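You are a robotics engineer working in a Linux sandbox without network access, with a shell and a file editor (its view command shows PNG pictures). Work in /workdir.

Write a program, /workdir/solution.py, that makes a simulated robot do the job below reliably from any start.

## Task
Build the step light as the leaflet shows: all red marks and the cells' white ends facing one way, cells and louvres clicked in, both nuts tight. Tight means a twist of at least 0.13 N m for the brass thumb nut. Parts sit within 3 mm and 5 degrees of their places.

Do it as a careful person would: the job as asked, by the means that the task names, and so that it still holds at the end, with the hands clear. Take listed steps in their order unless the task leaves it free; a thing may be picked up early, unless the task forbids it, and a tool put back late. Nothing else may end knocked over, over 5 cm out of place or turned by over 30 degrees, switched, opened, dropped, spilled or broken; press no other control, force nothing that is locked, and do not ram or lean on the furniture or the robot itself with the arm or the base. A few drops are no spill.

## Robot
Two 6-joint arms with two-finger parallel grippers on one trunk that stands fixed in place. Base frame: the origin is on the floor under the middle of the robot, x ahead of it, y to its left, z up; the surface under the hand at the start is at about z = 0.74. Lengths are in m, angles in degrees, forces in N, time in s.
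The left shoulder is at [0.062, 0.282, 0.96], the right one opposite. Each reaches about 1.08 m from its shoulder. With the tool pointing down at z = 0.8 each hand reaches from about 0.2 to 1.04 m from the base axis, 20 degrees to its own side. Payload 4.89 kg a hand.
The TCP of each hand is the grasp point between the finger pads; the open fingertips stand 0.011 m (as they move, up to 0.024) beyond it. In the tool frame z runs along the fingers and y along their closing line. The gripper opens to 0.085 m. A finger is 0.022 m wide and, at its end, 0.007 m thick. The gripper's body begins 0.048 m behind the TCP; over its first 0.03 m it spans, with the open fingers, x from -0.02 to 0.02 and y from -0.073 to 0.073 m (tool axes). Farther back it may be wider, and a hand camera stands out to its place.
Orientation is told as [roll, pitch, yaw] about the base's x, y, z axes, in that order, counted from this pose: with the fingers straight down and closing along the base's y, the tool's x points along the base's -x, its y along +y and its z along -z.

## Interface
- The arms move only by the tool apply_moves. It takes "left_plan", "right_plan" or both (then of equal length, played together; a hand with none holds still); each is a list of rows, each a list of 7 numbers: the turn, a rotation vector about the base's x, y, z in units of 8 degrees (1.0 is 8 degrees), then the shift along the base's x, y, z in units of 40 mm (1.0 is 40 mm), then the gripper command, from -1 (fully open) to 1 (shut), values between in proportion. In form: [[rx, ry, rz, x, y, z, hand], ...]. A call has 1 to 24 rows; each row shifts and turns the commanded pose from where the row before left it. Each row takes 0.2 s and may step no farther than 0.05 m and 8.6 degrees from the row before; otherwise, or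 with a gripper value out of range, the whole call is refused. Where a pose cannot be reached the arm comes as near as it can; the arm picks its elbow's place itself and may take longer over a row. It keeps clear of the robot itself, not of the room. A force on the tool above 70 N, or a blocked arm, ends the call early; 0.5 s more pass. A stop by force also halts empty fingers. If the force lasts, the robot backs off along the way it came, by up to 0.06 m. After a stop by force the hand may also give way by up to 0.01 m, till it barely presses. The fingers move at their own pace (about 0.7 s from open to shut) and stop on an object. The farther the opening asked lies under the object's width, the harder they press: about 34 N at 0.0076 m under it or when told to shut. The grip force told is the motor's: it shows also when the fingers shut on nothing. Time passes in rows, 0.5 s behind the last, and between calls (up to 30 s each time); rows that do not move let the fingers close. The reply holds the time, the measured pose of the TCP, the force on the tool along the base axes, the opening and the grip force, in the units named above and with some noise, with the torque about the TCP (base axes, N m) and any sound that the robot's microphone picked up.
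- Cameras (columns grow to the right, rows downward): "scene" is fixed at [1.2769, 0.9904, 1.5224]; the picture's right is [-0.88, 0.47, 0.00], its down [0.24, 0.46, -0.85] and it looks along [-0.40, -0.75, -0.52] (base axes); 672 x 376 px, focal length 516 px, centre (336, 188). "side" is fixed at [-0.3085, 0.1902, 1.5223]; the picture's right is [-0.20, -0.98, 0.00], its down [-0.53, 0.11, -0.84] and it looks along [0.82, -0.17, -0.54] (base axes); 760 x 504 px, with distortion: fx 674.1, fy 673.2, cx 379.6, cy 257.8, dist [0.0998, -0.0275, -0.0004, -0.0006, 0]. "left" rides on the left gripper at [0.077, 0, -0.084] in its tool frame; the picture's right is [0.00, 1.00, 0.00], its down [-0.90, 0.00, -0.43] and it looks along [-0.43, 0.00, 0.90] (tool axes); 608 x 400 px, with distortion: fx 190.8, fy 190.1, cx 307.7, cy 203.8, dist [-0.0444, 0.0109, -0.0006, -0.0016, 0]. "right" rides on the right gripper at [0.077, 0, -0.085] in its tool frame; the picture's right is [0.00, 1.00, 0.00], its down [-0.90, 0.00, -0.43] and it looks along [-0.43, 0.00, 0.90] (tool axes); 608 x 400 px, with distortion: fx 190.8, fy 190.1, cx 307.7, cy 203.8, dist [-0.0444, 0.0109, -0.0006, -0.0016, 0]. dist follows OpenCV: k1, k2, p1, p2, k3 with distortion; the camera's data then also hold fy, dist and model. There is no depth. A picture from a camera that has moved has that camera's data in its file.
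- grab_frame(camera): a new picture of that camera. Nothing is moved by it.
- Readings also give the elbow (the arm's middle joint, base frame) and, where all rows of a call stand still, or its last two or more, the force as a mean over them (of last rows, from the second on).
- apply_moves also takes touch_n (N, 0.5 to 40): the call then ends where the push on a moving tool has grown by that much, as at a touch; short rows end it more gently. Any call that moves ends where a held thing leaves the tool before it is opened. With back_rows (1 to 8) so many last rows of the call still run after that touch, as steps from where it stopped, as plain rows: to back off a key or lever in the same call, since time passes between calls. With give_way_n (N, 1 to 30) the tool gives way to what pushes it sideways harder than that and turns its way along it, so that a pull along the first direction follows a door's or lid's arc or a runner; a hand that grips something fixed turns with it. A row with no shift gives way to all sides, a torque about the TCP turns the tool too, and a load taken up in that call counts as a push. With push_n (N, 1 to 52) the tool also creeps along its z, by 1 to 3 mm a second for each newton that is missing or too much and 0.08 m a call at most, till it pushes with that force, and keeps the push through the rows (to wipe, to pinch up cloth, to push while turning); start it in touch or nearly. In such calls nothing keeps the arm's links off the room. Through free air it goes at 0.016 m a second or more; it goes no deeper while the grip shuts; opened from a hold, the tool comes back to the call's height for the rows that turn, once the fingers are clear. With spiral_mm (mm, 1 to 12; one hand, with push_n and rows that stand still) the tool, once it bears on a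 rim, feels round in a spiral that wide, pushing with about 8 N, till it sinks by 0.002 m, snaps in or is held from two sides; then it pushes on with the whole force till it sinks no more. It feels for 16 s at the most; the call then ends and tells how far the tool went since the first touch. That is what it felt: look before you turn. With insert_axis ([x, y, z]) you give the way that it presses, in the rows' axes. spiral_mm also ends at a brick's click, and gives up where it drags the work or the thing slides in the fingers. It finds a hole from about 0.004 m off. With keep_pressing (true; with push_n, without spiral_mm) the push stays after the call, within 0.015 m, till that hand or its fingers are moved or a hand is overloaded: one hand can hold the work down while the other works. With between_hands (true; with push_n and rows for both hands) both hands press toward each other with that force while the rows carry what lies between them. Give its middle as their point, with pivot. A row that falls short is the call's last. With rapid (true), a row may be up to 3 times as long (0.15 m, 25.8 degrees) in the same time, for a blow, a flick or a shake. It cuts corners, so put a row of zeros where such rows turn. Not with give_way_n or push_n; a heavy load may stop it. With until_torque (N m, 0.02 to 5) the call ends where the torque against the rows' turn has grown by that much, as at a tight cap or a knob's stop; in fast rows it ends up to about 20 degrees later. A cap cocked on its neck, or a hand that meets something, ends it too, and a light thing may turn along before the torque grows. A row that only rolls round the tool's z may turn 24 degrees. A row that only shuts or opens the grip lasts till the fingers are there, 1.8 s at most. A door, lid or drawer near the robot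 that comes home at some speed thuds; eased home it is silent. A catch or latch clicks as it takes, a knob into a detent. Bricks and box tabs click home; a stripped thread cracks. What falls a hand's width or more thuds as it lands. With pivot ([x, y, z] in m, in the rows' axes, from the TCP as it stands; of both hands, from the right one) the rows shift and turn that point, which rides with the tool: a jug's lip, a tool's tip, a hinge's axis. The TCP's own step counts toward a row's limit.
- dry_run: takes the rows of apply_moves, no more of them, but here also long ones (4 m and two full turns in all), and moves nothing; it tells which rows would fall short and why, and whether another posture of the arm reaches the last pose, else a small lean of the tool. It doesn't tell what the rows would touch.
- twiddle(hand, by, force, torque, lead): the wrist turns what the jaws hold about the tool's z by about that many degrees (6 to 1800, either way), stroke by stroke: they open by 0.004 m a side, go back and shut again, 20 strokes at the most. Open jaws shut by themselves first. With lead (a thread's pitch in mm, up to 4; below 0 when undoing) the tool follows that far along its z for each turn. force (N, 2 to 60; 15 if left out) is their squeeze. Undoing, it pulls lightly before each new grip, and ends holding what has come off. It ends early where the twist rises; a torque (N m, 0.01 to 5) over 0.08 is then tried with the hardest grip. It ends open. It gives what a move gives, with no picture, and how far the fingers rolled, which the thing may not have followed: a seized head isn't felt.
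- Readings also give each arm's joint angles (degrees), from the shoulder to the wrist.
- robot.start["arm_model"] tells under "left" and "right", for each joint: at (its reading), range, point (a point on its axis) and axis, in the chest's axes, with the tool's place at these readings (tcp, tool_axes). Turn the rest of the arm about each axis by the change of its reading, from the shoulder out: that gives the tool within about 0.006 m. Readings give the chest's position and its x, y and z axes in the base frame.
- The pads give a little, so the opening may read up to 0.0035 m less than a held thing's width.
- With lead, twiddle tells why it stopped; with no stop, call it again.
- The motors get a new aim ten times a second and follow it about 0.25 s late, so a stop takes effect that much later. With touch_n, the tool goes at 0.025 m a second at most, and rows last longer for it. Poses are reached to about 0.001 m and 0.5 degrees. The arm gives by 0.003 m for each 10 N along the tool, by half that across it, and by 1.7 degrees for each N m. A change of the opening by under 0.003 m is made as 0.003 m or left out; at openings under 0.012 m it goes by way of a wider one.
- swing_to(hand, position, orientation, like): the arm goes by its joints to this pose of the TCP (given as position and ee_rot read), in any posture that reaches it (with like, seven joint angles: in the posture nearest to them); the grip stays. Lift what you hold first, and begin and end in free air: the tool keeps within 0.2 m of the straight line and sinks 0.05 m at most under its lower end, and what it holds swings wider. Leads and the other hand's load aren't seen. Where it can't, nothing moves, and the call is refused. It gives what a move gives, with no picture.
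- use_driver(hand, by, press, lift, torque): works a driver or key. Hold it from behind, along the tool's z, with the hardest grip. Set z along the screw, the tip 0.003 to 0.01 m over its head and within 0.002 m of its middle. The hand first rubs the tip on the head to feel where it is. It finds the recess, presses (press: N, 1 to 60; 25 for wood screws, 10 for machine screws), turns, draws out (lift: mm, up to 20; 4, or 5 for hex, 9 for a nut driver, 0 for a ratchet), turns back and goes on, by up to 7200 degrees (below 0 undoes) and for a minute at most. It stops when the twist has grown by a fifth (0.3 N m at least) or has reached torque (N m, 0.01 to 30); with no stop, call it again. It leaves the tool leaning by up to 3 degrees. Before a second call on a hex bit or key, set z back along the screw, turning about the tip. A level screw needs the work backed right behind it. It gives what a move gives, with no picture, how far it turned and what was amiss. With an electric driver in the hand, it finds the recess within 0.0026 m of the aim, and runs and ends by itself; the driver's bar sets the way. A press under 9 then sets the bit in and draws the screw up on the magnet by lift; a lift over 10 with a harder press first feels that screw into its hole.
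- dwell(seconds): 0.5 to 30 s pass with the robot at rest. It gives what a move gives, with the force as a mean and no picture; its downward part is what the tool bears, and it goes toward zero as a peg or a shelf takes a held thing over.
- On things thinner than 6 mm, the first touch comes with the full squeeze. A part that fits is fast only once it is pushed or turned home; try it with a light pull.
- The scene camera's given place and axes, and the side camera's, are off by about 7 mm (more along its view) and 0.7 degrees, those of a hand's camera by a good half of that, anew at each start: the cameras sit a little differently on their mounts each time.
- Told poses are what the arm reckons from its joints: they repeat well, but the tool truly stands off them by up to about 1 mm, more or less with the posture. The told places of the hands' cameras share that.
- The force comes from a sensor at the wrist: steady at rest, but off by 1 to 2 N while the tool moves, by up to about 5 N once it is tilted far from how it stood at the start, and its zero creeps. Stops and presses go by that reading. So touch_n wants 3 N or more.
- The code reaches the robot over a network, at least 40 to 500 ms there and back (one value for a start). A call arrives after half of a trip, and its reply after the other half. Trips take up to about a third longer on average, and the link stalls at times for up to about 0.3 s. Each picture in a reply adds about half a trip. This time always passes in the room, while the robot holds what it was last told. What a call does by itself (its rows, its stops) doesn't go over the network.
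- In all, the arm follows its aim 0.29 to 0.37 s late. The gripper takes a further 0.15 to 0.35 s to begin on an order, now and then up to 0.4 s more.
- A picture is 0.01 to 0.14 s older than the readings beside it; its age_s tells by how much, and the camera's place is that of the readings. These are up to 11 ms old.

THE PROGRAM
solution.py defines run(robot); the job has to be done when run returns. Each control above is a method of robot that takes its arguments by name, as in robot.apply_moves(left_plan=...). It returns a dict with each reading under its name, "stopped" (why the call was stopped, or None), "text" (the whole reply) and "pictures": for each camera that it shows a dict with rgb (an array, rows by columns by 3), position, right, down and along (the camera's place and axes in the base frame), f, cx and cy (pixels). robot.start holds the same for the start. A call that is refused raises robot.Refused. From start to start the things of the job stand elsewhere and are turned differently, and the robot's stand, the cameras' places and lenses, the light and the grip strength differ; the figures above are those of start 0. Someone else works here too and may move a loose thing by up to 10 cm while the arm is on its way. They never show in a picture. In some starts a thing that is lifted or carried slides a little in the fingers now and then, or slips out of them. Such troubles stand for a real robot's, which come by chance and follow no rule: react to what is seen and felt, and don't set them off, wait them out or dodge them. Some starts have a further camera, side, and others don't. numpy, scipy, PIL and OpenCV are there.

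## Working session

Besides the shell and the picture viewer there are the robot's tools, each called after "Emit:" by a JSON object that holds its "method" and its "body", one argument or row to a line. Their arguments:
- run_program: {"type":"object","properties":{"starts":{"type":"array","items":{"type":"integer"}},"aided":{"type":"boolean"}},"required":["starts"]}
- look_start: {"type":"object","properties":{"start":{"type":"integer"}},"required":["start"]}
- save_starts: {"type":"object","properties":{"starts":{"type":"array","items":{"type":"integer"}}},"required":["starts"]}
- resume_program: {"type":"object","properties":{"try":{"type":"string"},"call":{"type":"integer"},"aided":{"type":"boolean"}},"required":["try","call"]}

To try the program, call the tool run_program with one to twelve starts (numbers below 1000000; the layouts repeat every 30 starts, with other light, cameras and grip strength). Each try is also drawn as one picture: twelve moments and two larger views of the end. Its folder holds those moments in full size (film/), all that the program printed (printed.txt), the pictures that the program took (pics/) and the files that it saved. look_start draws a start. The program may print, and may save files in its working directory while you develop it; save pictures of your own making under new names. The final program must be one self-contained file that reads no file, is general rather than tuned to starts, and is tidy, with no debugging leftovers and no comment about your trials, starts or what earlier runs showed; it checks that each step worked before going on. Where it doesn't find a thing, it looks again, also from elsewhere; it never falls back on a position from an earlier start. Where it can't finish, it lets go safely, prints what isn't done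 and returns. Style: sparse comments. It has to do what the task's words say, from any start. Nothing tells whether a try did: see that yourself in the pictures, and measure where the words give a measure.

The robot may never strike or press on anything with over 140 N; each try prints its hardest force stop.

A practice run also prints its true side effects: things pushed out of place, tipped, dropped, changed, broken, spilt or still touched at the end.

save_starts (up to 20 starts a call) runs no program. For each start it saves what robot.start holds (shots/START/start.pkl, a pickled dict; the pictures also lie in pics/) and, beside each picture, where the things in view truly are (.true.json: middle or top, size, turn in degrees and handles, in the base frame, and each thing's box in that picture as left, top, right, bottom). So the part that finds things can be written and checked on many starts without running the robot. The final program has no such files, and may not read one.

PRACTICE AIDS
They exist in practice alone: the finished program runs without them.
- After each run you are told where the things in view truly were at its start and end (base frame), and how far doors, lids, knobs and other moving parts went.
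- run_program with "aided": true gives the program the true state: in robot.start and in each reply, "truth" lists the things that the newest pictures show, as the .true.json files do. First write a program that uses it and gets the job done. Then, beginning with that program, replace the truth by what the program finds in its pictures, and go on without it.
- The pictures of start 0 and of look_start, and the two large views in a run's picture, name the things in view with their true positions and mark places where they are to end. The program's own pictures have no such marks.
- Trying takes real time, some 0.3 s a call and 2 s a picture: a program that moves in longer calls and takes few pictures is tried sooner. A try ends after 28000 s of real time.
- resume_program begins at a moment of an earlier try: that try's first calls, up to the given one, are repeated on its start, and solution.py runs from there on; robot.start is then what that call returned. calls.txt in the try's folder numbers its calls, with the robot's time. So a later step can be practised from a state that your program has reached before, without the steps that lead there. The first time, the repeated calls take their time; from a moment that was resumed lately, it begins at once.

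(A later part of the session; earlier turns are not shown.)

```bash
cd /workdir && ls && wc -l src/* && cat src/80_job.py
```

```text
base.py
build.py
cam.py
core.py
devlog.py
dv.py
ed.py
geo.py
m1.py
m2.py
memlog.sh
mock.py
mont.py
pics
runs
shots
slides.py
slips.py
solution.py
src
start0
stats.py
survey_dev.py
t1.py
t2.py
t3.py
t4.py
t5.py
t6.py
t7.py
tmp
tr.sh
x1.py
x2.py
x3.py
x4.py
x5.py
x6.py
xdrop.py
xdry.py
xf.py
xflip.py
xl.py
xnut.py
xr.py
xs.py
xsp.py
  121 src/10_base.py
  207 src/20_arm.py
  130 src/30_shot.py
  249 src/40_parts.py
  233 src/50_see.py
  189 src/60_table.py
   99 src/70_plan.py
  546 src/80_job.py
 1774 total


class Builder:
    def __init__(self, robot):
        self.robot = robot
        self.hands = [Hand(robot, "left"), Hand(robot, "right")]
        self.table = Table()
        self.nudges = nudges()

    # Moving about

    def travel(self, hand, goal):
        for other in self.hands:
            if other is not hand:
                self.park(other)
        self.go(hand, goal)

    def park(self, hand):
        if apart(hand.aim, hand.home) > 20:
            self.go(hand, hand.home)

    def go(self, hand, goal):
        """Rises, then goes to above the goal by a way that is clear; after a stop, by another."""
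        start, goal = hand.raised(hand.aim), hand.raised(goal)
        relief = self.table.relief(margin=0)
        first, last = [shifted(T, *120 * hand.inward(T) + [0, 0, 30]) for T in (start, goal)]
        upright = levelled(start, start[2, 3] + 60)
        vias = [[], [upright], [first], [last], [first, last], [first, pose(520, 150 * hand.side, 950), last]]
        for via in vias[hand.balks % len(vias):] + vias:
            stops = [start, *via, goal]
            path = [hand.raised(T) for A, B in zip(stops, stops[1:]) for T in hand.line(A, B)]
            if all(hand.reaches(T) and relief.clear(np.vstack([hand.body(T, hand.opening), apply(T, hand.load_points())]))
                   for T in path):
                rise = hand.line(hand.aim, start, 25) if start[2, 3] > hand.aim[2, 3] + 2 else []
                return hand.glide(rise + path)
        raise Trouble(f"no clear way for the {hand.name} hand")

    def views(self, hand, poses):
        """Pictures from those of the poses that can be reached."""
        shots, relief = [], self.table.relief(margin=8)
        for T in poses:
            T = hand.drawn_in(hand.raised(T))
            if T is not None and relief.clear(np.vstack([hand.body(T, hand.opening), apply(T, hand.load_points())])):
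                self.travel(hand, T)
                shots.append(hand.look())
        return shots

    def nearest_hand(self, T):
        return min(self.hands, key=lambda hand: np.linalg.norm(hand.shoulder - T[:3, 3]))

    def viewpoints(self, hand, T, yaw, height, offsets, ahead=0):
        """Upright poses side by side over a place; if that is too far, the hand looks sideways from nearer by."""
        V = pose(*T[:2, 3], TABLE + height, yaw)
        if hand.drawn_in(V, 35) is not None:
            return [V @ pose(ahead, y) for y in offsets]
        heading = hand.posture(V)[2]
        V = pose(*T[:2, 3], TABLE + height + 20, heading + (90 if wrap(yaw - heading) > 0 else -90))
        return [V @ pose(ahead + x) for x in offsets]

    # Finding things

    def look_round(self, offset=0):
        shots = []
        for hand in self.hands[::-1]:
            hand.asked = WIDE_OPEN
            y = hand.side * (230 + offset)
            shots += self.views(hand, [pose(520, y, 1060), pose(740, y, 1060), pose(850, y, 1060, pitch=-15)])
        return shots

    def discover(self, kind, count):
        """Finds the things of a kind in the overview, looking again from elsewhere if some are missing."""
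        table = self.table
        for offset in (-130, 130, None):
            if kind is LEAFLET:
                found = search(LEAFLET, table.overview, (800, 0), 750, TABLE)
            else:
                found = table.sightings(kind, table.overview, TABLE + kind.lies_at)
            relief = table.relief(margin=5)
            found = [T for score, T in found if score > 0.68 and relief.clear(T[None, :3, 3])][:count]
            if len(found) == count:
                return [table.add(kind, T) for T in found]
            if offset:
                table.overview += self.look_round(offset)
        raise Trouble(f"not every {kind.name} was found")

    def survey(self):
        table = self.table
        table.overview = self.look_round()
        self.discover(LEAFLET, 1)
        table.housing, = self.discover(HOUSING, 1)
        cover, = self.discover(COVER, 1)
        for hand in self.hands:
            self.tune(hand, [table.housing, cover])
        table.things.remove(cover)
        for shot in table.overview:
            shot.plan_view = None
        for kind in (COVER, CELL, BOARD, REFLECTOR, LENS, LOUVRE, NUT):
            self.discover(kind, sum(slot.kind is kind for slot in SLOTS))
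        for rest, kinds in ((CELL_REST, [CELL]), (PLATE_REST, [BOARD, REFLECTOR, LENS])):
            poses = [thing.pose for thing in table.things if thing.kind in kinds]
            table.add(rest, pose(*np.mean(poses, axis=0)[:2, 3], TABLE, yaw_of(poses[0])))

    def tune(self, hand, things):
        """Calibrates a hand's camera on the housing or, failing that, on the cover."""
        for thing in things:
            G = min((thing.pose, thing.pose @ pose(yaw=180)), key=lambda T: abs(hand.posture(T)[1]))
            shots = self.views(hand, [G @ V for V in CALIBRATION_VIEWS])
            found = search(thing.kind, shots[:2], G[:2, 3], 130, TABLE, least=0.5) if len(shots) > 3 else []
            if found:
                calibrate(hand, thing, found[0][1], shots, self.table.beside(thing))
            if hand.calibrated:
                return

    def inspect(self, hand, thing, yaw):
        """Measures a loose part from close above; one that may not lie flat, from two sides."""
        kind, T = thing.kind, thing.pose
        height = 95 + kind.size[2] / 2 + max(0, T[2, 3] - TABLE - 10)
        shots = self.views(hand, self.viewpoints(hand, T, yaw, height, (-40, 40) if thing.shaken else (0,)))
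        found = self.table.measure(thing, shots) if shots else None
        if found is None:
            thing.lost = True
            raise Trouble(f"the {kind.name} is not where it was")
        if thing.shaken and kind.part.back:
            thing.kind = side_shown(kind.part, shots, found)
        thing.pose, thing.shaken = found, False
        change = untwist(inv(T) @ thing.pose)
        if thing.kind is not kind or np.linalg.norm(change[:3]) > 12 or np.linalg.norm(change[3:]) > 12:
            thing.lost = kind is not kind.part and not kind.long
            raise Trouble(f"the {kind.name} lies otherwise than expected")
        return shots

    def find_again(self, thing):
        """Looks for a part round where it was last, then wherever the whole table shows something like it."""
        table, part = self.table, thing.kind.part
        covered = thing is table.housing and table.top().kind is COVER
        kinds, seat = ([COVER], table.top().pose) if covered else (part.aspects, np.eye(4))
        known = [(other.pose, other.kind) for other in table.all_of(part) if other is not thing and not other.lost]
        known += [(table.goal(slot), part) for slot in table.filled if slot.kind is part]
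        new = lambda U: all(apart(U, K) > 11 or abs(U[2, 3] - K[2, 3]) > 11 for K, _ in known)

        def masked(shots):
            for shot in shots:
                shot.masked += known
            return shots

        def places():
            yield thing.pose, 0
            shots = masked(self.look_round())
            found = [f for kind in kinds for f in table.sightings(kind, shots, TABLE + 5) if new(f[1])]
            for _, U in sorted(found, key=lambda f: -f[0])[:4]:
                yield U, 60
            yield thing.pose, -70

        for T, turn in places():
            hand = self.nearest_hand(T)
            hand.asked = WIDE_OPEN
            shots = masked(self.views(hand, self.viewpoints(hand, T, hand.posture(T)[2] + turn, 170, (-55, 55), 30)))
            if len(shots) < 2:
                continue
            if thing is table.housing:
                found = [(score, part, U @ inv(seat)) for score, U in search(kinds[0], shots, T[:2, 3], 170, TABLE + seat[2, 3], clutter=0.5)]
            else:
                fits = [(kind, fit_askew(kind, U, shots, ())) for kind in kinds for _, U in search_askew(kind, shots, T[:2, 3], 170)]
                found = [(likeness(kind, shots, fit.pose, 0.5) * fit.support, kind, fit.pose) for kind, fit in fits if new(fit.pose)]
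            score, kind, U = max(found, key=lambda f: f[0], default=(0, None, None))
            if score > 0.25:
                thing.kind, thing.pose = kind, kind.turned_like(U, thing.pose)
                thing.lost, thing.strayed, thing.shaken = False, True, thing is not table.housing
                return self.check_neighbours(thing, shots)
        raise Trouble(f"the {part.name} cannot be found")

    def find_lost(self, part):
        for thing in self.table.all_of(part):
            if thing.lost:
                self.find_again(thing)

    def check_neighbours(self, thing, shots):
        """Measures the long parts again that a fallen one may have knocked."""
        for other in self.table.things:
            if other.kind.long and other.kind.grips and other not in (thing, self.table.housing) and apart(other.pose, thing.pose) < 150:
                still = Fit(other.kind, other.pose, shots, ON_TABLE, self.table.beside(other))
                if still.support < 0.7:
                    other.shaken = True
                    found = self.table.measure(other, shots)
                    other.pose = other.pose if found is None else found

    # Taking and putting down

    def pick(self, thing, way):
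        hand, kind, grip = way.hand, thing.kind, way.grip
        hand.asked, hand.grip = way.opening, grip
        thing.pose = way.pose
        shots = self.inspect(hand, thing, yaw_of(way.pose @ way.hold))
        over = pose(z=kind.size[2] - grip.tips + 8) @ way.hold
        self.travel(hand, thing.pose @ over)
        blocked_early = hand.feel(thing.pose @ over, 6, 5)
        shots.append(hand.look())
        fit = Fit(kind, thing.pose, shots[-1:], ON_TABLE, self.table.beside(thing), sweep=(2, 2, 0, 0, 0, 2))
        if blocked_early or fit.support < 0.35 or apart(fit.pose, thing.pose) > 5:
            thing.lost = True
            raise Trouble(f"the {kind.name} is no longer under the hand")
        thing.pose = Fit(kind, fit.pose, shots, ON_TABLE, self.table.beside(thing)).pose
        G = thing.pose @ way.hold
        hand.aim = hand.at.copy()
        hand.feel(G, 6, 4, first=hand.line(hand.aim, thing.pose @ over, 4, 2))
        early = hand.at[2, 3] - G[2, 3]
        if 1 < early < grip.leeway:
            hand.aim = hand.at.copy()
            hand.follow([shifted(hand.aim, z=fingertip(grip.width) - fingertip(way.opening) - 1)])
        if early < grip.leeway:
            hand.set_fingers(grip.width - 9)
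        if not hand.holding():
            hand.set_fingers(way.opening)
            thing.lost = True
            thing.misses.append(G)
            raise Trouble(f"the fingers did not get the {kind.name}")
        hand.take(thing, thing.pose)

    def release(self, hand):
        thing, hand.load = hand.load, None
        thing.pose, thing.in_hand = hand.at @ thing.in_hand, None
        hand.set_fingers(hand.grip.width + 10)
        hand.glide(hand.line(hand.aim, hand.raised(hand.aim), 20))

    def set_down(self, hand, T):
        thing = hand.load
        G = T @ inv(thing.in_hand)
        self.travel(hand, G)
        if not hand.feel(shifted(G, z=8), 5, 5):
            hand.feel(shifted(G, z=-3), 5, 2)
        hand.ease()
        self.release(hand)
        thing.pose = levelled(thing.pose, T[2, 3])

    def way_on(self, slot, thing, T, reliefs):
        """The best way to take a part that lies at T into the slot or, if it has fallen over, to right it."""
        kind = thing.kind
        ways = [way for hand in self.hands if hand.calibrated for way in ways_to_take(hand, thing, T, kind.grips[0], reliefs[0])]
        if kind is slot.kind:
            return best_way(ways, self.table.goal(slot), reliefs[1])
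        if kind.long:
            return min(ways, key=lambda way: way.cost, default=None)
        if T[2, 3] > TABLE + 1.5:
            return None
        onward = sorted((way for way in ways if not kind.period or way.pose[:3, 0] @ T[:3, 0] > 0), key=lambda way: way.cost)
        return next((way for way in onward if best_way([way], way.pose @ kind.tipped, reliefs[0])), None)

    def tip(self, hand):
        """Sets the load down on an edge, so that it falls on to its next side."""
        thing, T = hand.load, hand.load.pose
        self.set_down(hand, T @ thing.kind.tipped)
        thing.pose, thing.lost, thing.misses = T, True, []

    def turn_over(self, giver):
        """Passes the load to the other hand, which takes it from behind and lays it down."""
        thing, taker = giver.load, next(hand for hand in self.hands if hand is not giver)
        G, H, P = meeting(giver, taker, self.table.relief())
        self.travel(giver, G)
        taker.grip = thing.kind.part.grips[0]
        taker.asked = taker.grip.width + 20
        self.go(taker, H @ pose(z=70))
        if not taker.feel(H, 6, 5):
            taker.set_fingers(taker.grip.width - 9)
        passed = taker.holding()
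        leaver = giver if passed else taker
        if passed:
            thing.kind, thing.strayed, giver.load = thing.kind.part, True, None
            taker.take(thing, P)
        leaver.set_fingers(leaver.grip.width + 20)
        leaver.glide(leaver.line(leaver.aim, leaver.aim @ pose(z=70), 15))
        self.put_back(taker if passed else giver)
        thing.lost, thing.misses = True, []

    def ways_to_move(self, thing, T, relief):
        ways = []
        for hand, grip in itertools.product(self.hands, thing.kind.grips):
            ways += sorted(ways_to_take(hand, thing, T, grip, relief, loosely=True), key=lambda way: way.cost)[:4]
        return [way for way in ways if way.cost < min(other.cost for other in ways) + 12]

    def relay(self, thing, will_do):
        """Moves a part to the nearest free place that will do; returns whether there is one."""
        relief = self.table.relief(thing)
        ways = self.ways_to_move(thing, thing.pose, relief)
        for T in self.table.free_places(thing) if ways else []:
            way = best_way(ways, shifted(T, z=12), relief)
            if way and will_do(T):
                self.pick(thing, way)
                self.set_down(way.hand, T)
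                return True
        return False

    def plan_slide(self, thing, will_do):
        """The shortest slide to well within where it will do, as the hand, its pose, the shift and the part's end."""
        T, size, relief, plans = thing.pose, thing.kind.size, self.table.relief(thing), []
        hands = sorted(self.hands, key=lambda hand: hand is not self.nearest_hand(T))
        for stops in self.table.slides(thing):
            first = next((k for k, (_, U) in enumerate(stops) if will_do(U)), None)
            if first is not None:
                plans.append((np.linalg.norm(stops[first][0]), *stops[first:first + 3][-1]))
        for (_, shift, U), hand in itertools.product(sorted(plans, key=lambda plan: plan[0]), hands):
            start = apply(T, [0, np.copysign(max(0, size[1] / 2 - 11), shift @ T[:3, 1]), size[2]])
            G = pressing_pose(hand, start, start + shift, relief)
            if G is not None:
                return hand, G, shift, U
        return None

    def slide(self, thing, will_do):
        """Draws a part with the fingertips to where it will do; returns whether there is such a place."""
        plan = self.plan_slide(thing, will_do)
        if plan:
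            hand = plan[0]
            hand.asked = WIDE_OPEN
            self.inspect(hand, thing, hand.posture(thing.pose)[2] + 1)
            plan = self.plan_slide(thing, will_do)
        if not plan:
            return False
        hand, G, shift, end = plan
        hand.asked, slope = 0, np.sin(np.radians(tilt_of(thing.pose)))
        self.travel(hand, G)
        if not hand.feel(shifted(G, z=6 + 14 * slope), 5, 5) and hand.feel(shifted(G, z=-5), 4, 1.5):
            pressed = shifted(hand.at, z=-2)
            hand.follow([pressed, pressed] + hand.line(pressed, shifted(pressed, *shift), 7), **({"push_n": 6} if slope > 0.05 else {}))
            hand.aim, thing.pose, thing.shaken = hand.at.copy(), end, slope > 0.05
        self.go(hand, hand.aim)
        hand.asked = WIDE_OPEN
        self.inspect(hand, thing, yaw_of(hand.aim))
        return True

    def fetch(self, slot):
        """Takes a part for the slot, having brought it within reach and righted it if need be; returns the hand."""
        table = self.table
        for _ in range(7):
            self.find_lost(slot.kind)
            things = [thing for thing in table.all_of(slot.kind) if table.on_assembly(thing)] or table.all_of(slot.kind)
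            reliefs = {thing: (table.relief(thing), table.relief(table.housing, thing)) for thing in things}
            options = [(self.way_on(slot, thing, thing.pose, reliefs[thing]), thing) for thing in reliefs]
            way, thing = min(options, key=lambda option: option[0].cost if option[0] else np.inf)
            if way:
                self.pick(thing, way)
                if thing.kind is slot.kind:
                    return way.hand
                (self.turn_over if thing.kind.long else self.tip)(way.hand)
                continue
            handy = lambda T: self.way_on(slot, thing, T, reliefs[thing])
            movable = lambda T: self.ways_to_move(thing, T, reliefs[thing][0])
            means = (self.slide, self.relay) if thing.on_rails() else (self.relay, self.slide)
            if not (any(move(thing, handy) for move in means) or self.slide(thing, movable)):
                thing.lost, thing.misses = True, []
                break
        raise Trouble(f"the {slot.kind.name} cannot be brought within reach")

    def make_workable(self):
        """Moves the housing if one of its slots is beyond the arms."""
        table = self.table
        relief = table.relief(*[thing for thing in table.things if thing.kind is not LEAFLET])
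        by_plates = self.nearest_hand(table.all_of(PLATE_REST)[0].pose)

        def workable(B, spare):
            return all(any(hand.calibrated and fits(hand, B @ slot.pose @ hold, slot.kind.grips[0].width, relief, spare)
                           for hand in ([by_plates] if slot.kind.lies_at > 8 else self.hands) for _, hold in holds(slot.kind.grips[0], 0))
                       for slot in SLOTS[len(table.filled):][::-1])

        if not workable(table.housing.pose, 14) and not self.relay(table.housing, lambda B: workable(B, 40)):
            raise Trouble("the housing cannot be brought within reach")

    # Building

    def sight(self, hand, slot):
        """Measures the assembly from both sides, and how the load sits in the fingers."""
        table, thing = self.table, hand.load
        G = slot.pose @ inv(thing.in_hand)
        lean, yaw = lean_and_yaw(G)
        facing = np.sign(G[0, 0])
        G = twist(np.r_[G[0, 3] if G[0, 3] * facing > 80 else 0, 0, G[2, 3], lean.clip(-8, 8)]) @ pose(yaw=yaw)
        aside = 82 if slot.kind.long else 60
        shots = []
        for back, y in ((0, aside), (30, aside + 25)):
            poses = [table.housing.pose @ shifted(G, -facing * back, s * y, 5) for s in (-1, 1)]
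            shots += self.views(hand, sorted(poses, key=lambda T: apart(T, hand.aim)))
            if shots:
                self.check_load(hand, shots[-2:])
            doubt = table.register(shots)
            if doubt < 0.3:
                return
        if doubt > 0.8:
            table.housing.lost = True
            raise Trouble("the housing is not where it was")

    def check_load(self, hand, shots):
        thing = hand.load
        kind = thing.kind
        if not hand.holding():
            raise Trouble(f"the {kind.name} has left the fingers")
        spread = (3, 0.5, 1, 0.3, 1.5, 0.4) if kind.long else (2, 0.4, 0.05, 0.05, 0.05, 0.4)
        found = [(Fit(kind, shot.tool @ thing.in_hand, [shot], spread, sweep=(3, 0, 0, 0, 0, 0)), shot) for shot in shots]
        fit, shot = found[-1] if found[-1][0].support > 0.8 * found[0][0].support else found[0]
        slip = untwist(inv(shot.tool @ thing.in_hand) @ fit.pose)
        least = max(0.4, 0.62 - 0.08 * thing.regrips) if kind in (LOUVRE, NUT) else 0.4
        if fit.support < least or (not kind.long and np.linalg.norm(slip[:3]) > 1.15 + 0.3 * thing.regrips):
            thing.regrips += 1
            raise Trouble(f"the {kind.name} has slid in the fingers")
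        thing.in_hand = inv(shot.tool) @ fit.pose

    def lower(self, hand, G, slot, searching):
        """Lowers the load into its slot, with the hand at G when it is seated; returns whether it went in."""
        upright = tilt_of(G) < 1.5
        gap = lambda: hand.at[2, 3] - G[2, 3]
        mark = lambda: G if upright else shifted(G, z=gap())
        down = lambda T, height: shifted(T, *(T[:3, 2] if upright else np.array([0, 0, 1])) * (height - gap()))
        self.travel(hand, G)
        hand.trim(mark())
        clicks = hand.clicks
        clicked = lambda: slot.clicks and hand.clicks > clicks
        if not hand.feel(down(hand.at, slot.mouth + 3), 8, 5):
            hand.aim = hand.at.copy()
            lined_up = hand.at @ pose(*np.round((inv(hand.at) @ mark())[:2, 3]))
            hand.feel(down(lined_up, -4), 8, 2, first=[lined_up])
        if slot.kind in (LOUVRE, NUT) and gap() > slot.mouth + 1.2:
            hand.ease()
            raise Trouble(f"the {slot.kind.name} meets its place askew")
        if slot.kind in (LOUVRE, NUT) and searching and gap() > slot.inside and not clicked():
            hand.feel_round(8)
            if gap() < slot.inside:
                self.table.housing.pose = shifted(self.table.housing.pose, *(hand.at - G)[:2, 3])
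        if not (clicked() or -2 < gap() < slot.inside):
            return False
        for force in (20, 32) if slot.clicks else ():
            hand.ease()
            hand.feel(down(hand.at, min(0, gap()) - 0.3 * force), force, 3)
            if clicked():
                break
        hand.ease()
        if slot.clicks and not clicked():
            raise Trouble(f"the {slot.kind.name} did not click in")
        return True

    def tighten(self, hand, G):
        """Runs the nut down and tightens it."""
        G, turns = shifted(G, *(hand.at - G)[:2, 3]), 0.0
        nut, hand.load = hand.load, None
        nut.pose, nut.in_hand = G @ nut.in_hand, None
        for _ in range(6):
            text = hand.twiddle(by=720, force=15, torque=NUT_TORQUE, lead=1.0)["text"]
            turns += float(re.search(r"fingers rolled: (-?[\d.]+)", text).group(1)) / 360
            if "rose to the torque" in text:
                break
            hand.glide(hand.line(hand.aim, shifted(G, z=max(0, THREAD - turns))))
        hand.glide(hand.line(hand.aim, hand.raised(hand.aim), 20))
        return "rose to the torque" in text and turns > 3

    def put_in(self, slot):
        """Fetches a part and puts it into the slot; returns the hand and the part."""
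        hand = self.fetch(slot)
        thing = hand.load
        for attempt in range(5):
            self.sight(hand, slot)
            G = self.table.goal(slot) @ next(self.nudges) @ inv(thing.in_hand)
            if self.lower(hand, G, slot, searching=attempt > 0):
                break
            hand.ease()
        else:
            raise Trouble(f"the {slot.kind.name} does not go in")
        if slot.kind is not NUT:
            self.release(hand)
        elif not self.tighten(hand, G):
            thing.kind, thing.shaken, thing.strayed = UPTURNED_NUT, True, True
            raise Trouble("the nut does not tighten and may be upside down")
        return hand, thing

    def fill(self, slot):
        table = self.table
        self.find_lost(slot.kind)
        hand, thing = self.nearest_hand(table.housing.pose), table.all_of(slot.kind)[0]
        in_place = any(abs(untwist(inv(table.goal(slot)) @ T)).max() < 4 for T in slot.kind.turns(thing.pose))
        if not (slot.kind.long and in_place and thing.shaken and not thing.doubted):
            hand, thing = self.put_in(slot)
        above = min((table.housing.pose, table.housing.pose @ pose(yaw=180)), key=lambda T: abs(wrap(yaw_of(T) - yaw_of(hand.aim))))
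        shots = self.views(hand, [above]) if slot.kind.long else []
        shots = shots or [hand.look()]
        thing.doubted = not table.seated(slot, shots)
        if thing.doubted:
            thing.lost = table.housing.lost = True
            raise Trouble(f"the {slot.kind.name} is not seen in its place")
        table.things.remove(thing)
        table.filled.append(slot)
        if slot.kind.long:
            table.note_play(shots)

    def empty_hands(self):
        """Puts back what a hand still holds, or notes that it has fallen."""
        for hand in self.hands:
            thing = hand.load
            if thing:
                hand.set_fingers(hand.asked)
                if hand.holding():
                    self.put_back(hand)
                else:
                    thing.pose = levelled(hand.at @ thing.in_hand, TABLE)
                    hand.load, thing.in_hand, thing.lost = None, None, True
            if hand.raised(hand.aim)[2, 3] > hand.aim[2, 3] + 2:
                hand.glide(hand.line(hand.aim, hand.raised(hand.aim), 20))

    def put_back(self, hand):
        """Sets the load down where it lay or, if it had strayed there, on the bare table."""
        thing, relief = hand.load, self.table.relief()
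        T = thing.pose
        if thing.strayed:
            places = self.table.free_places(thing)
            T = next((U for U in places if fits(hand, shifted(U, z=12) @ inv(thing.in_hand), hand.grip.width + 10, relief)), T)
        self.set_down(hand, T)

    def persist(self, step, *arguments):
        """Tries a step several times, tidying up in between."""
        for attempt in range(14):
            try:
                self.empty_hands()
                if self.table.housing.lost:
                    self.find_again(self.table.housing)
                    self.make_workable()
                return step(*arguments)
            except (Trouble, self.robot.Refused) as trouble:
                print(f"{trouble}; trying again" if attempt < 13 else trouble)
        raise Trouble("giving up")

    def build(self):
        self.survey()
        self.persist(self.make_workable)
        for slot in SLOTS:
            self.nudges = nudges()
            self.persist(self.fill, slot)

    def finish(self):
        self.empty_hands()
        for hand in self.hands:
            self.park(hand)


def run(robot):
    builder = Builder(robot)
    for stage in (builder.build, builder.finish):
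        try:
            stage()
        except Exception as trouble:
            print(f"Stopped: {trouble}")
    missing = [slot.kind.name for slot in SLOTS if slot not in builder.table.filled]
    print("Not done: " + ", ".join(missing) if missing else "The step light is built.")
```

```bash
cd /workdir && cat src/20_arm.py src/70_plan.py
```

```text
def corners(b):
    return np.array(list(itertools.product(*b.T)))


def marks(b, spacing):
    return [np.linspace(low, high, 1 + int(np.ceil((high - low) / spacing))) for low, high in b.T]


def lattice(b, spacing):
    return np.array(list(itertools.product(*marks(b, spacing))))


def diced(b, spacing):
    xs, ys, _ = marks(b, spacing)
    return [box(*x, *y, *b[:, 2]) for x in zip(xs, xs[1:]) for y in zip(ys, ys[1:])]


@functools.lru_cache(maxsize=None)
def hull(opening):
    """Points that fill the gripper, its camera and the wrist."""
    behind = [box(-98, -20, -20, 20, 66, 110), box(-42, 42, -42, 42, 78, 200)]
    return np.vstack([lattice(b, 12) for b in gripper_boxes(opening)] + [lattice(b, 20) for b in behind])


class Hand:
    """One arm: its reach, its moves and its camera."""

    SHOULDER_Z, UPPER_ARM, FOREARM, OFFSET, WRIST, TOOL = 960.0, 425.0, 392.0, 134.0, 100.0, 242.0
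    STRETCH, ROLL_LIMIT = 812.0, 171.0

    def __init__(self, robot, name):
        self.robot, self.name = robot, name
        self.side = 1 if name == "left" else -1
        start = robot.start
        model = start["arm_model"][name]
        chest = frame(start["chest axes"], 1000 * np.array(start["chest position"]))
        self.shoulder = np.r_[apply(chest, 1000 * np.array(model["point"][0]))[:2], self.SHOULDER_Z]
        self.home = pose(340, 470 * self.side, 1100)
        self.clicks = self.balks = 0
        self.note(start)
        self.aim = chest @ frame(FLIP @ model["tool_axes"], np.zeros(3))
        self.aim[:3, 3] = self.at[:3, 3]
        self.mount = inv(self.aim) @ camera_pose(start["pictures"][name])
        self.lens_fix = np.eye(4)
        self.calibrated = False
        self.asked = WIDE_OPEN
        self.load = self.grip = None

    def note(self, reply):
        roll, pitch, yaw = reply[self.name + "_ee_rot"]
        self.at = pose(*1000 * np.array(reply[self.name + "_position"]), yaw, pitch, roll)
        self.opening = 1000 * reply[self.name + "_gripper_width"]
        self.clicks += bool(re.search("heard:.*(snap|click)", reply["text"]))
        return reply

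    def inward(self, T):
        """The level direction from a pose to the shoulder."""
        way = (self.shoulder - T[:3, 3]) * [1, 1, 0]
        return way / np.linalg.norm(way)

    def wrist_joints(self, T):
        """The arm's heading, the way from the wrist's first joint to its second, and the forearm's end."""
        wrist = T[:3, 3] + self.TOOL * T[:3, 2] - self.shoulder
        radius = max(np.hypot(*wrist[:2]), self.OFFSET)
        heading = np.arctan2(wrist[1], wrist[0]) + self.side * np.arcsin(self.OFFSET / radius)
        normal = np.array([-np.sin(heading), np.cos(heading), 0.0])
        outward = np.cross(normal, T[:3, 2])
        outward /= np.linalg.norm(outward)
        first = wrist - self.WRIST * outward
        return heading, outward, first - normal * (first @ normal)

    def posture(self, T):
        """For a pose: how far the arm is stretched, the wrist's roll, and the arm's heading."""
        heading, outward, end = self.wrist_joints(T)
        roll = np.arctan2(-outward @ T[:3, 1], outward @ T[:3, 0])
        return np.linalg.norm(end), np.degrees(roll), np.degrees(heading)

    def reaches(self, T, spare=0.0):
        stretch, roll, _ = self.posture(T)
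        return 170 < stretch < self.STRETCH - spare and abs(roll) < self.ROLL_LIMIT - spare and (T[2, 2] > 0.8 or not self.cramped(T))

    def cramped(self, T):
        """Whether a steep lean brings the hand against the forearm, or the wrist down to the table."""
        heading, _, end = self.wrist_joints(T)
        fold = self.side * (np.sin(heading) * T[0, 2] - np.cos(heading) * T[1, 2])
        return fold > 0.72 or self.SHOULDER_Z + end[2] < TABLE + 105

    def body(self, T, opening):
        """Points of the hand and round the wrist and forearm, for a pose within reach."""
        heading, outward, end = self.wrist_joints(T)
        stretch = np.linalg.norm(end)
        bend = np.arccos(min(1, (self.UPPER_ARM ** 2 + stretch ** 2 - self.FOREARM ** 2) / (2 * self.UPPER_ARM * stretch)))
        rise = np.arcsin(end[2] / stretch) + bend
        elbow = self.UPPER_ARM * np.array([np.cos(rise) * np.cos(heading), np.cos(rise) * np.sin(heading), np.sin(rise)])
        wrist = T[:3, 3] + self.TOOL * T[:3, 2]
        middles = np.vstack([wrist, wrist - self.WRIST * outward, self.shoulder + np.linspace(end, elbow, 5)])
        return np.vstack([apply(T, hull(round(opening))), (middles[:, None] + BOWL).reshape(-1, 3)])

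    def line(self, start, goal, step=36.0, turn=7.5):
        """Poses along a straight line; the yaw goes the way that the wrist allows."""
        ends = []
        for T in (start, goal):
            lean, yaw = lean_and_yaw(T)
            _, roll, heading = self.posture(T)
            ends.append(np.r_[T[:3, 3], lean @ pose(yaw=yaw)[:3, :3], heading + roll + wrap(yaw - heading - roll)])
        change = ends[1] - ends[0]
        angle = np.hypot(np.linalg.norm(change[3:6]), change[6])
        rows = int(np.ceil(max(np.linalg.norm(change[:3]) / step, angle / turn, 1e-6)))
        pace = np.ones(1) if rows == 1 else np.r_[0.5, np.ones(rows - 1), 0.5]
        between = ends[0] + np.outer(np.cumsum(pace) / pace.sum(), change)
        return [pose(*v[:3], yaw=v[6]) @ twist(np.r_[0, 0, 0, v[3:6]]) for v in between]

    def follow(self, poses, **options):
        """Plays the poses as rows; returns why it was stopped, if it was."""
        grip = float(np.clip(1 - 2 * self.asked / WIDE_OPEN, -1, 1))
        for first in range(0, len(poses), 24):
            chain = [self.aim] + poses[first:first + 24]
            rows = []
            for A, B in zip(chain, chain[1:]):
                turn = Rotation.from_matrix(B[:3, :3] @ A[:3, :3].T).as_rotvec(degrees=True)
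                rows.append([*map(float, turn / 8), *map(float, (B[:3, 3] - A[:3, 3]) / 40), grip])
            reply = self.note(self.robot.apply_moves(**{self.name + "_plan": rows}, **options))
            self.aim = chain[-1]
            if reply["stopped"] or "out of reach" in reply["text"]:
                self.aim = self.at.copy()
                if self.load and "left the tool" in reply["text"]:
                    raise Trouble(f"the {self.load.kind.name} has slipped out of the fingers")
                return reply["stopped"] or "out of reach"
        return None

    def glide(self, poses):
        """Moves through free air and comes to rest."""
        stop = self.follow(poses + poses[-1:] * 2)
        self.aim = self.at.copy()
        self.balks = self.balks + 1 if stop else 0
        if stop:
            raise Trouble(f"the {self.name} hand was stopped: {stop}")

    def feel(self, goal, force, step, first=()):
        """Moves towards the goal until it pushes with the force; returns whether it came to that."""
        start = first[-1] if first else self.aim
        return bool(self.follow([*first, *self.line(start, goal, step, 2.0)], touch_n=force))

    def feel_round(self, force):
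        """Searches for the hole on a small spiral, then pushes with the force."""
        self.aim = self.at.copy()
        self.follow([self.aim] * 2, push_n=force, spiral_mm=2.0)
        self.aim = self.at.copy()

    def ease(self):
        """Takes the push off."""
        self.follow([self.at.copy()] * 2)

    def set_fingers(self, opening):
        self.asked = opening
        self.follow([self.aim] * 2)

    def holding(self):
        return -5 < self.opening - self.grip.width < 2.5

    def take(self, thing, T):
        """Notes that the fingers have shut on a thing that lay at T; they centre it and square it."""
        seen = inv(self.at) @ T
        lean, yaw = lean_and_yaw(seen)
        thing.in_hand = pose(seen[0, 3], 0, seen[2, 3], pitch=lean[1]) @ pose(yaw=90 * round(yaw / 90))
        self.load = thing

    def raised(self, T):
        """The pose, lifted until hand and load pass over the parts on the table."""
        low = apply(T, np.vstack([hull(round(min(self.opening, self.asked))), self.load_points()]))[:, 2].min()
        return shifted(T, z=max(0, TABLE + HEADROOM - low))

    def load_points(self):
        return apply(self.load.in_hand, lattice(self.load.kind.boxes[0], 25)) if self.load else np.zeros((0, 3))

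    def drawn_in(self, T, limit=220):
        """The pose, drawn towards the shoulder until it is within reach."""
        for by in range(0, limit, 5):
            U = shifted(T, *by * self.inward(T))
            if self.reaches(U, 3):
                return U
        return None

    def trim(self, goal):
        """Lines the hand's axis up with the goal. Steps come in whole mm, so the rest is made on a slant."""
        rise = 14
        for _ in range(3):
            miss = untwist(inv(self.at) @ goal)
            if np.hypot(*miss[:2]) < 0.25 and abs(miss[3:]).max() < 0.33:
                return
            turned = self.at @ twist(np.r_[0, 0, 0, np.round(2 * miss[3:]) / 2])
            x, y = (inv(turned) @ goal)[:2, 3]
            lean = twist(np.r_[0, 0, 0, np.round(2 * np.degrees([y - round(y), round(x) - x]) / rise) / 2, 0])
            above = turned @ pose(round(x), round(y), rise)
            below = above @ lean @ pose(z=-rise)
            self.aim = self.at.copy()
            self.glide(self.line(self.aim, turned) + [above, above @ lean, below, below @ inv(lean)])

    def twiddle(self, **options):
        reply = self.note(self.robot.twiddle(hand=self.name, **options))
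        self.aim, self.asked = self.at.copy(), self.opening
        return reply

    def look(self):
        return Shot(self.robot.grab_frame(camera=self.name)["pictures"][self.name], self)


STEEPEST, TAKER_PITCH = 35, 50


class Way:
    """A way to take a part: hand, grip and opening, the part's pose as it is counted, and the hand's pose in its frame."""

    def __init__(self, cost, hand, grip, opening, T, hold):
        self.cost, self.hand, self.grip, self.opening, self.pose, self.hold = cost, hand, grip, opening, T, hold


def hold_of(grip, pitch, shift, yaw):
    """A pose of the hand in the part's frame. A leaning pad grips near its low corner."""
    sine = np.sin(np.radians(pitch))
    tips = grip.tips + (11 - 12 * abs(sine)) * abs(sine)
    return pose(yaw=yaw) @ pose(shift, 0, tips, pitch=pitch) @ pose(-12 * sine, 0, fingertip(grip.width))


@functools.lru_cache(maxsize=None)
def holds(grip, lean):
    """The holds of a grip, each with how awkward it is."""
    return [(abs(pitch) + abs(shift) / 3, hold_of(grip, pitch, shift, yaw))
            for pitch, shift, yaw in itertools.product(range(-lean, lean + 1, 5), grip.shifts, grip.yaws)]


def within_reach(hand, G, spare=6):
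    return hand.reaches(G, spare) and hand.reaches(shifted(G, z=HEADROOM), spare)


def fits(hand, G, opening, relief, spare=6):
    return within_reach(hand, G, spare) and relief.clear(hand.body(G, opening))


def unrolled(kind, T):
    """In the frame of a rolled part, a frame that is up to 20 degrees nearer level and as low as its low edge."""
    middle = pose(z=kind.size[2] / 2)
    S = middle @ pose(roll=-np.clip(np.degrees(np.arctan2(T[2, 1], T[2, 2])), -20, 20)) @ inv(middle)
    return S @ pose(z=apply(inv(S), corners(kind.boxes[0]))[:, 2].min())


def ways_to_take(hand, thing, T, grip, relief, loosely=False):
    """The ways to take a part that lies at T. Taken loosely, it is only fit to be laid down elsewhere."""
    found, away = [], apart(hand.aim, hand.home) < 20
    for U, (cost, hold) in itertools.product(thing.kind.turns(T), holds(grip, STEEPEST if loosely else grip.lean)):
        for extra, hold in [(0, hold)] + ([(4, unrolled(thing.kind, U) @ hold)] if loosely and abs(U[2, 1]) > 0.1 else []):
            G = U @ hold
            if not within_reach(hand, G) or any(apart(G, M) < 12 and abs(G[:3, 1] @ M[:3, 1]) > 0.99 for M in thing.misses):
                continue
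            beneath = relief.depth(hand.body(G, grip.width))
            for opening in (grip.width + 16, grip.width + 7):
                beside = relief.depth(hand.body(G, opening)) + fingertip(grip.width) - fingertip(opening)
                lift = max(0, beside + 1.2, beneath + 1.2)
                if lift < grip.leeway:
                    stretch, roll, _ = hand.posture(G)
                    extra += abs(roll) / 40 + max(0, stretch - 770) / 15 + 4 * away + 2 * lift + grip.width + 16 - opening
                    found.append(Way(cost + extra, hand, grip, opening, U, shifted(hold, z=lift if beneath > beside + 1 else 0)))
                    break
    return found


def best_way(ways, goal, relief):
    """The easiest of the ways by which the part can also be put at the goal."""
    ways = sorted(ways, key=lambda way: way.cost + abs(way.hand.posture(goal @ way.hold)[1]) / 40)
    return next((way for way in ways if fits(way.hand, goal @ way.hold, way.grip.width + 10, relief, 12)), None)


def meeting(giver, taker, relief):
    """Where two hands lean towards each other to pass a long part over: their poses, and the part's other side up."""
    thing = giver.load
    lean = (180 - TAKER_PITCH + lean_and_yaw(thing.in_hand)[0][1]) / 2
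    shift = -thing.in_hand[0, 3]
    for x, y in itertools.product((600, 520, 680), (0, -80, 80)):
        G = pose(x, y, 960, -90 * giver.side, -lean)
        P = G @ thing.in_hand @ pose(z=thing.kind.size[2], roll=180)
        H = P @ hold_of(thing.kind.part.grips[0], TAKER_PITCH, shift - np.copysign(60, shift), 0 if P[2, 0] > 0 else 180)
        if all(fits(hand, T @ pose(z=back), WIDE_OPEN, relief) for hand, T in ((giver, G), (taker, H)) for back in (0, 70)):
            return G, H, P
    raise Trouble("there is no room to turn a part over")


def pressing_pose(hand, start, end, relief):
    """A pose in which the shut fingers' tip touches the start, and from which it can go on to the end."""
    axis = np.cross([0, 0, 1], hand.inward(pose(*start)))
    facing = np.degrees(np.arctan2(*-hand.inward(pose(*start))[1::-1]))
    for lean, turn in itertools.product(range(0, 50, 5), (0, 90, -90, 160, -160, 135, -135)):
        G = twist(np.r_[0, 0, 0, lean * axis]) @ pose(yaw=facing + turn)
        tip = apply(G, corners(box(-11, 11, -7, 7, -24, -24)))
        lowest = tip[tip[:, 2] < tip[:, 2].min() + 1.5]
        G[:3, 3] = start - np.r_[lowest[:, :2].mean(0), lowest[:, 2].min()]
        if all(fits(hand, shifted(G, *k * (end - start) + [0, 0, 2]), 0, relief, 3) for k in np.linspace(0, 1, 4)):
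            return G
    return None


def nudges():
    """Offsets for the tries at a slot: first where it is seen, then also round about."""
    for k in itertools.count():
        yield pose(*pose(yaw=137.5 * k)[:2, 0] * (0.7 if k > 1 and k % 4 else 0))
```

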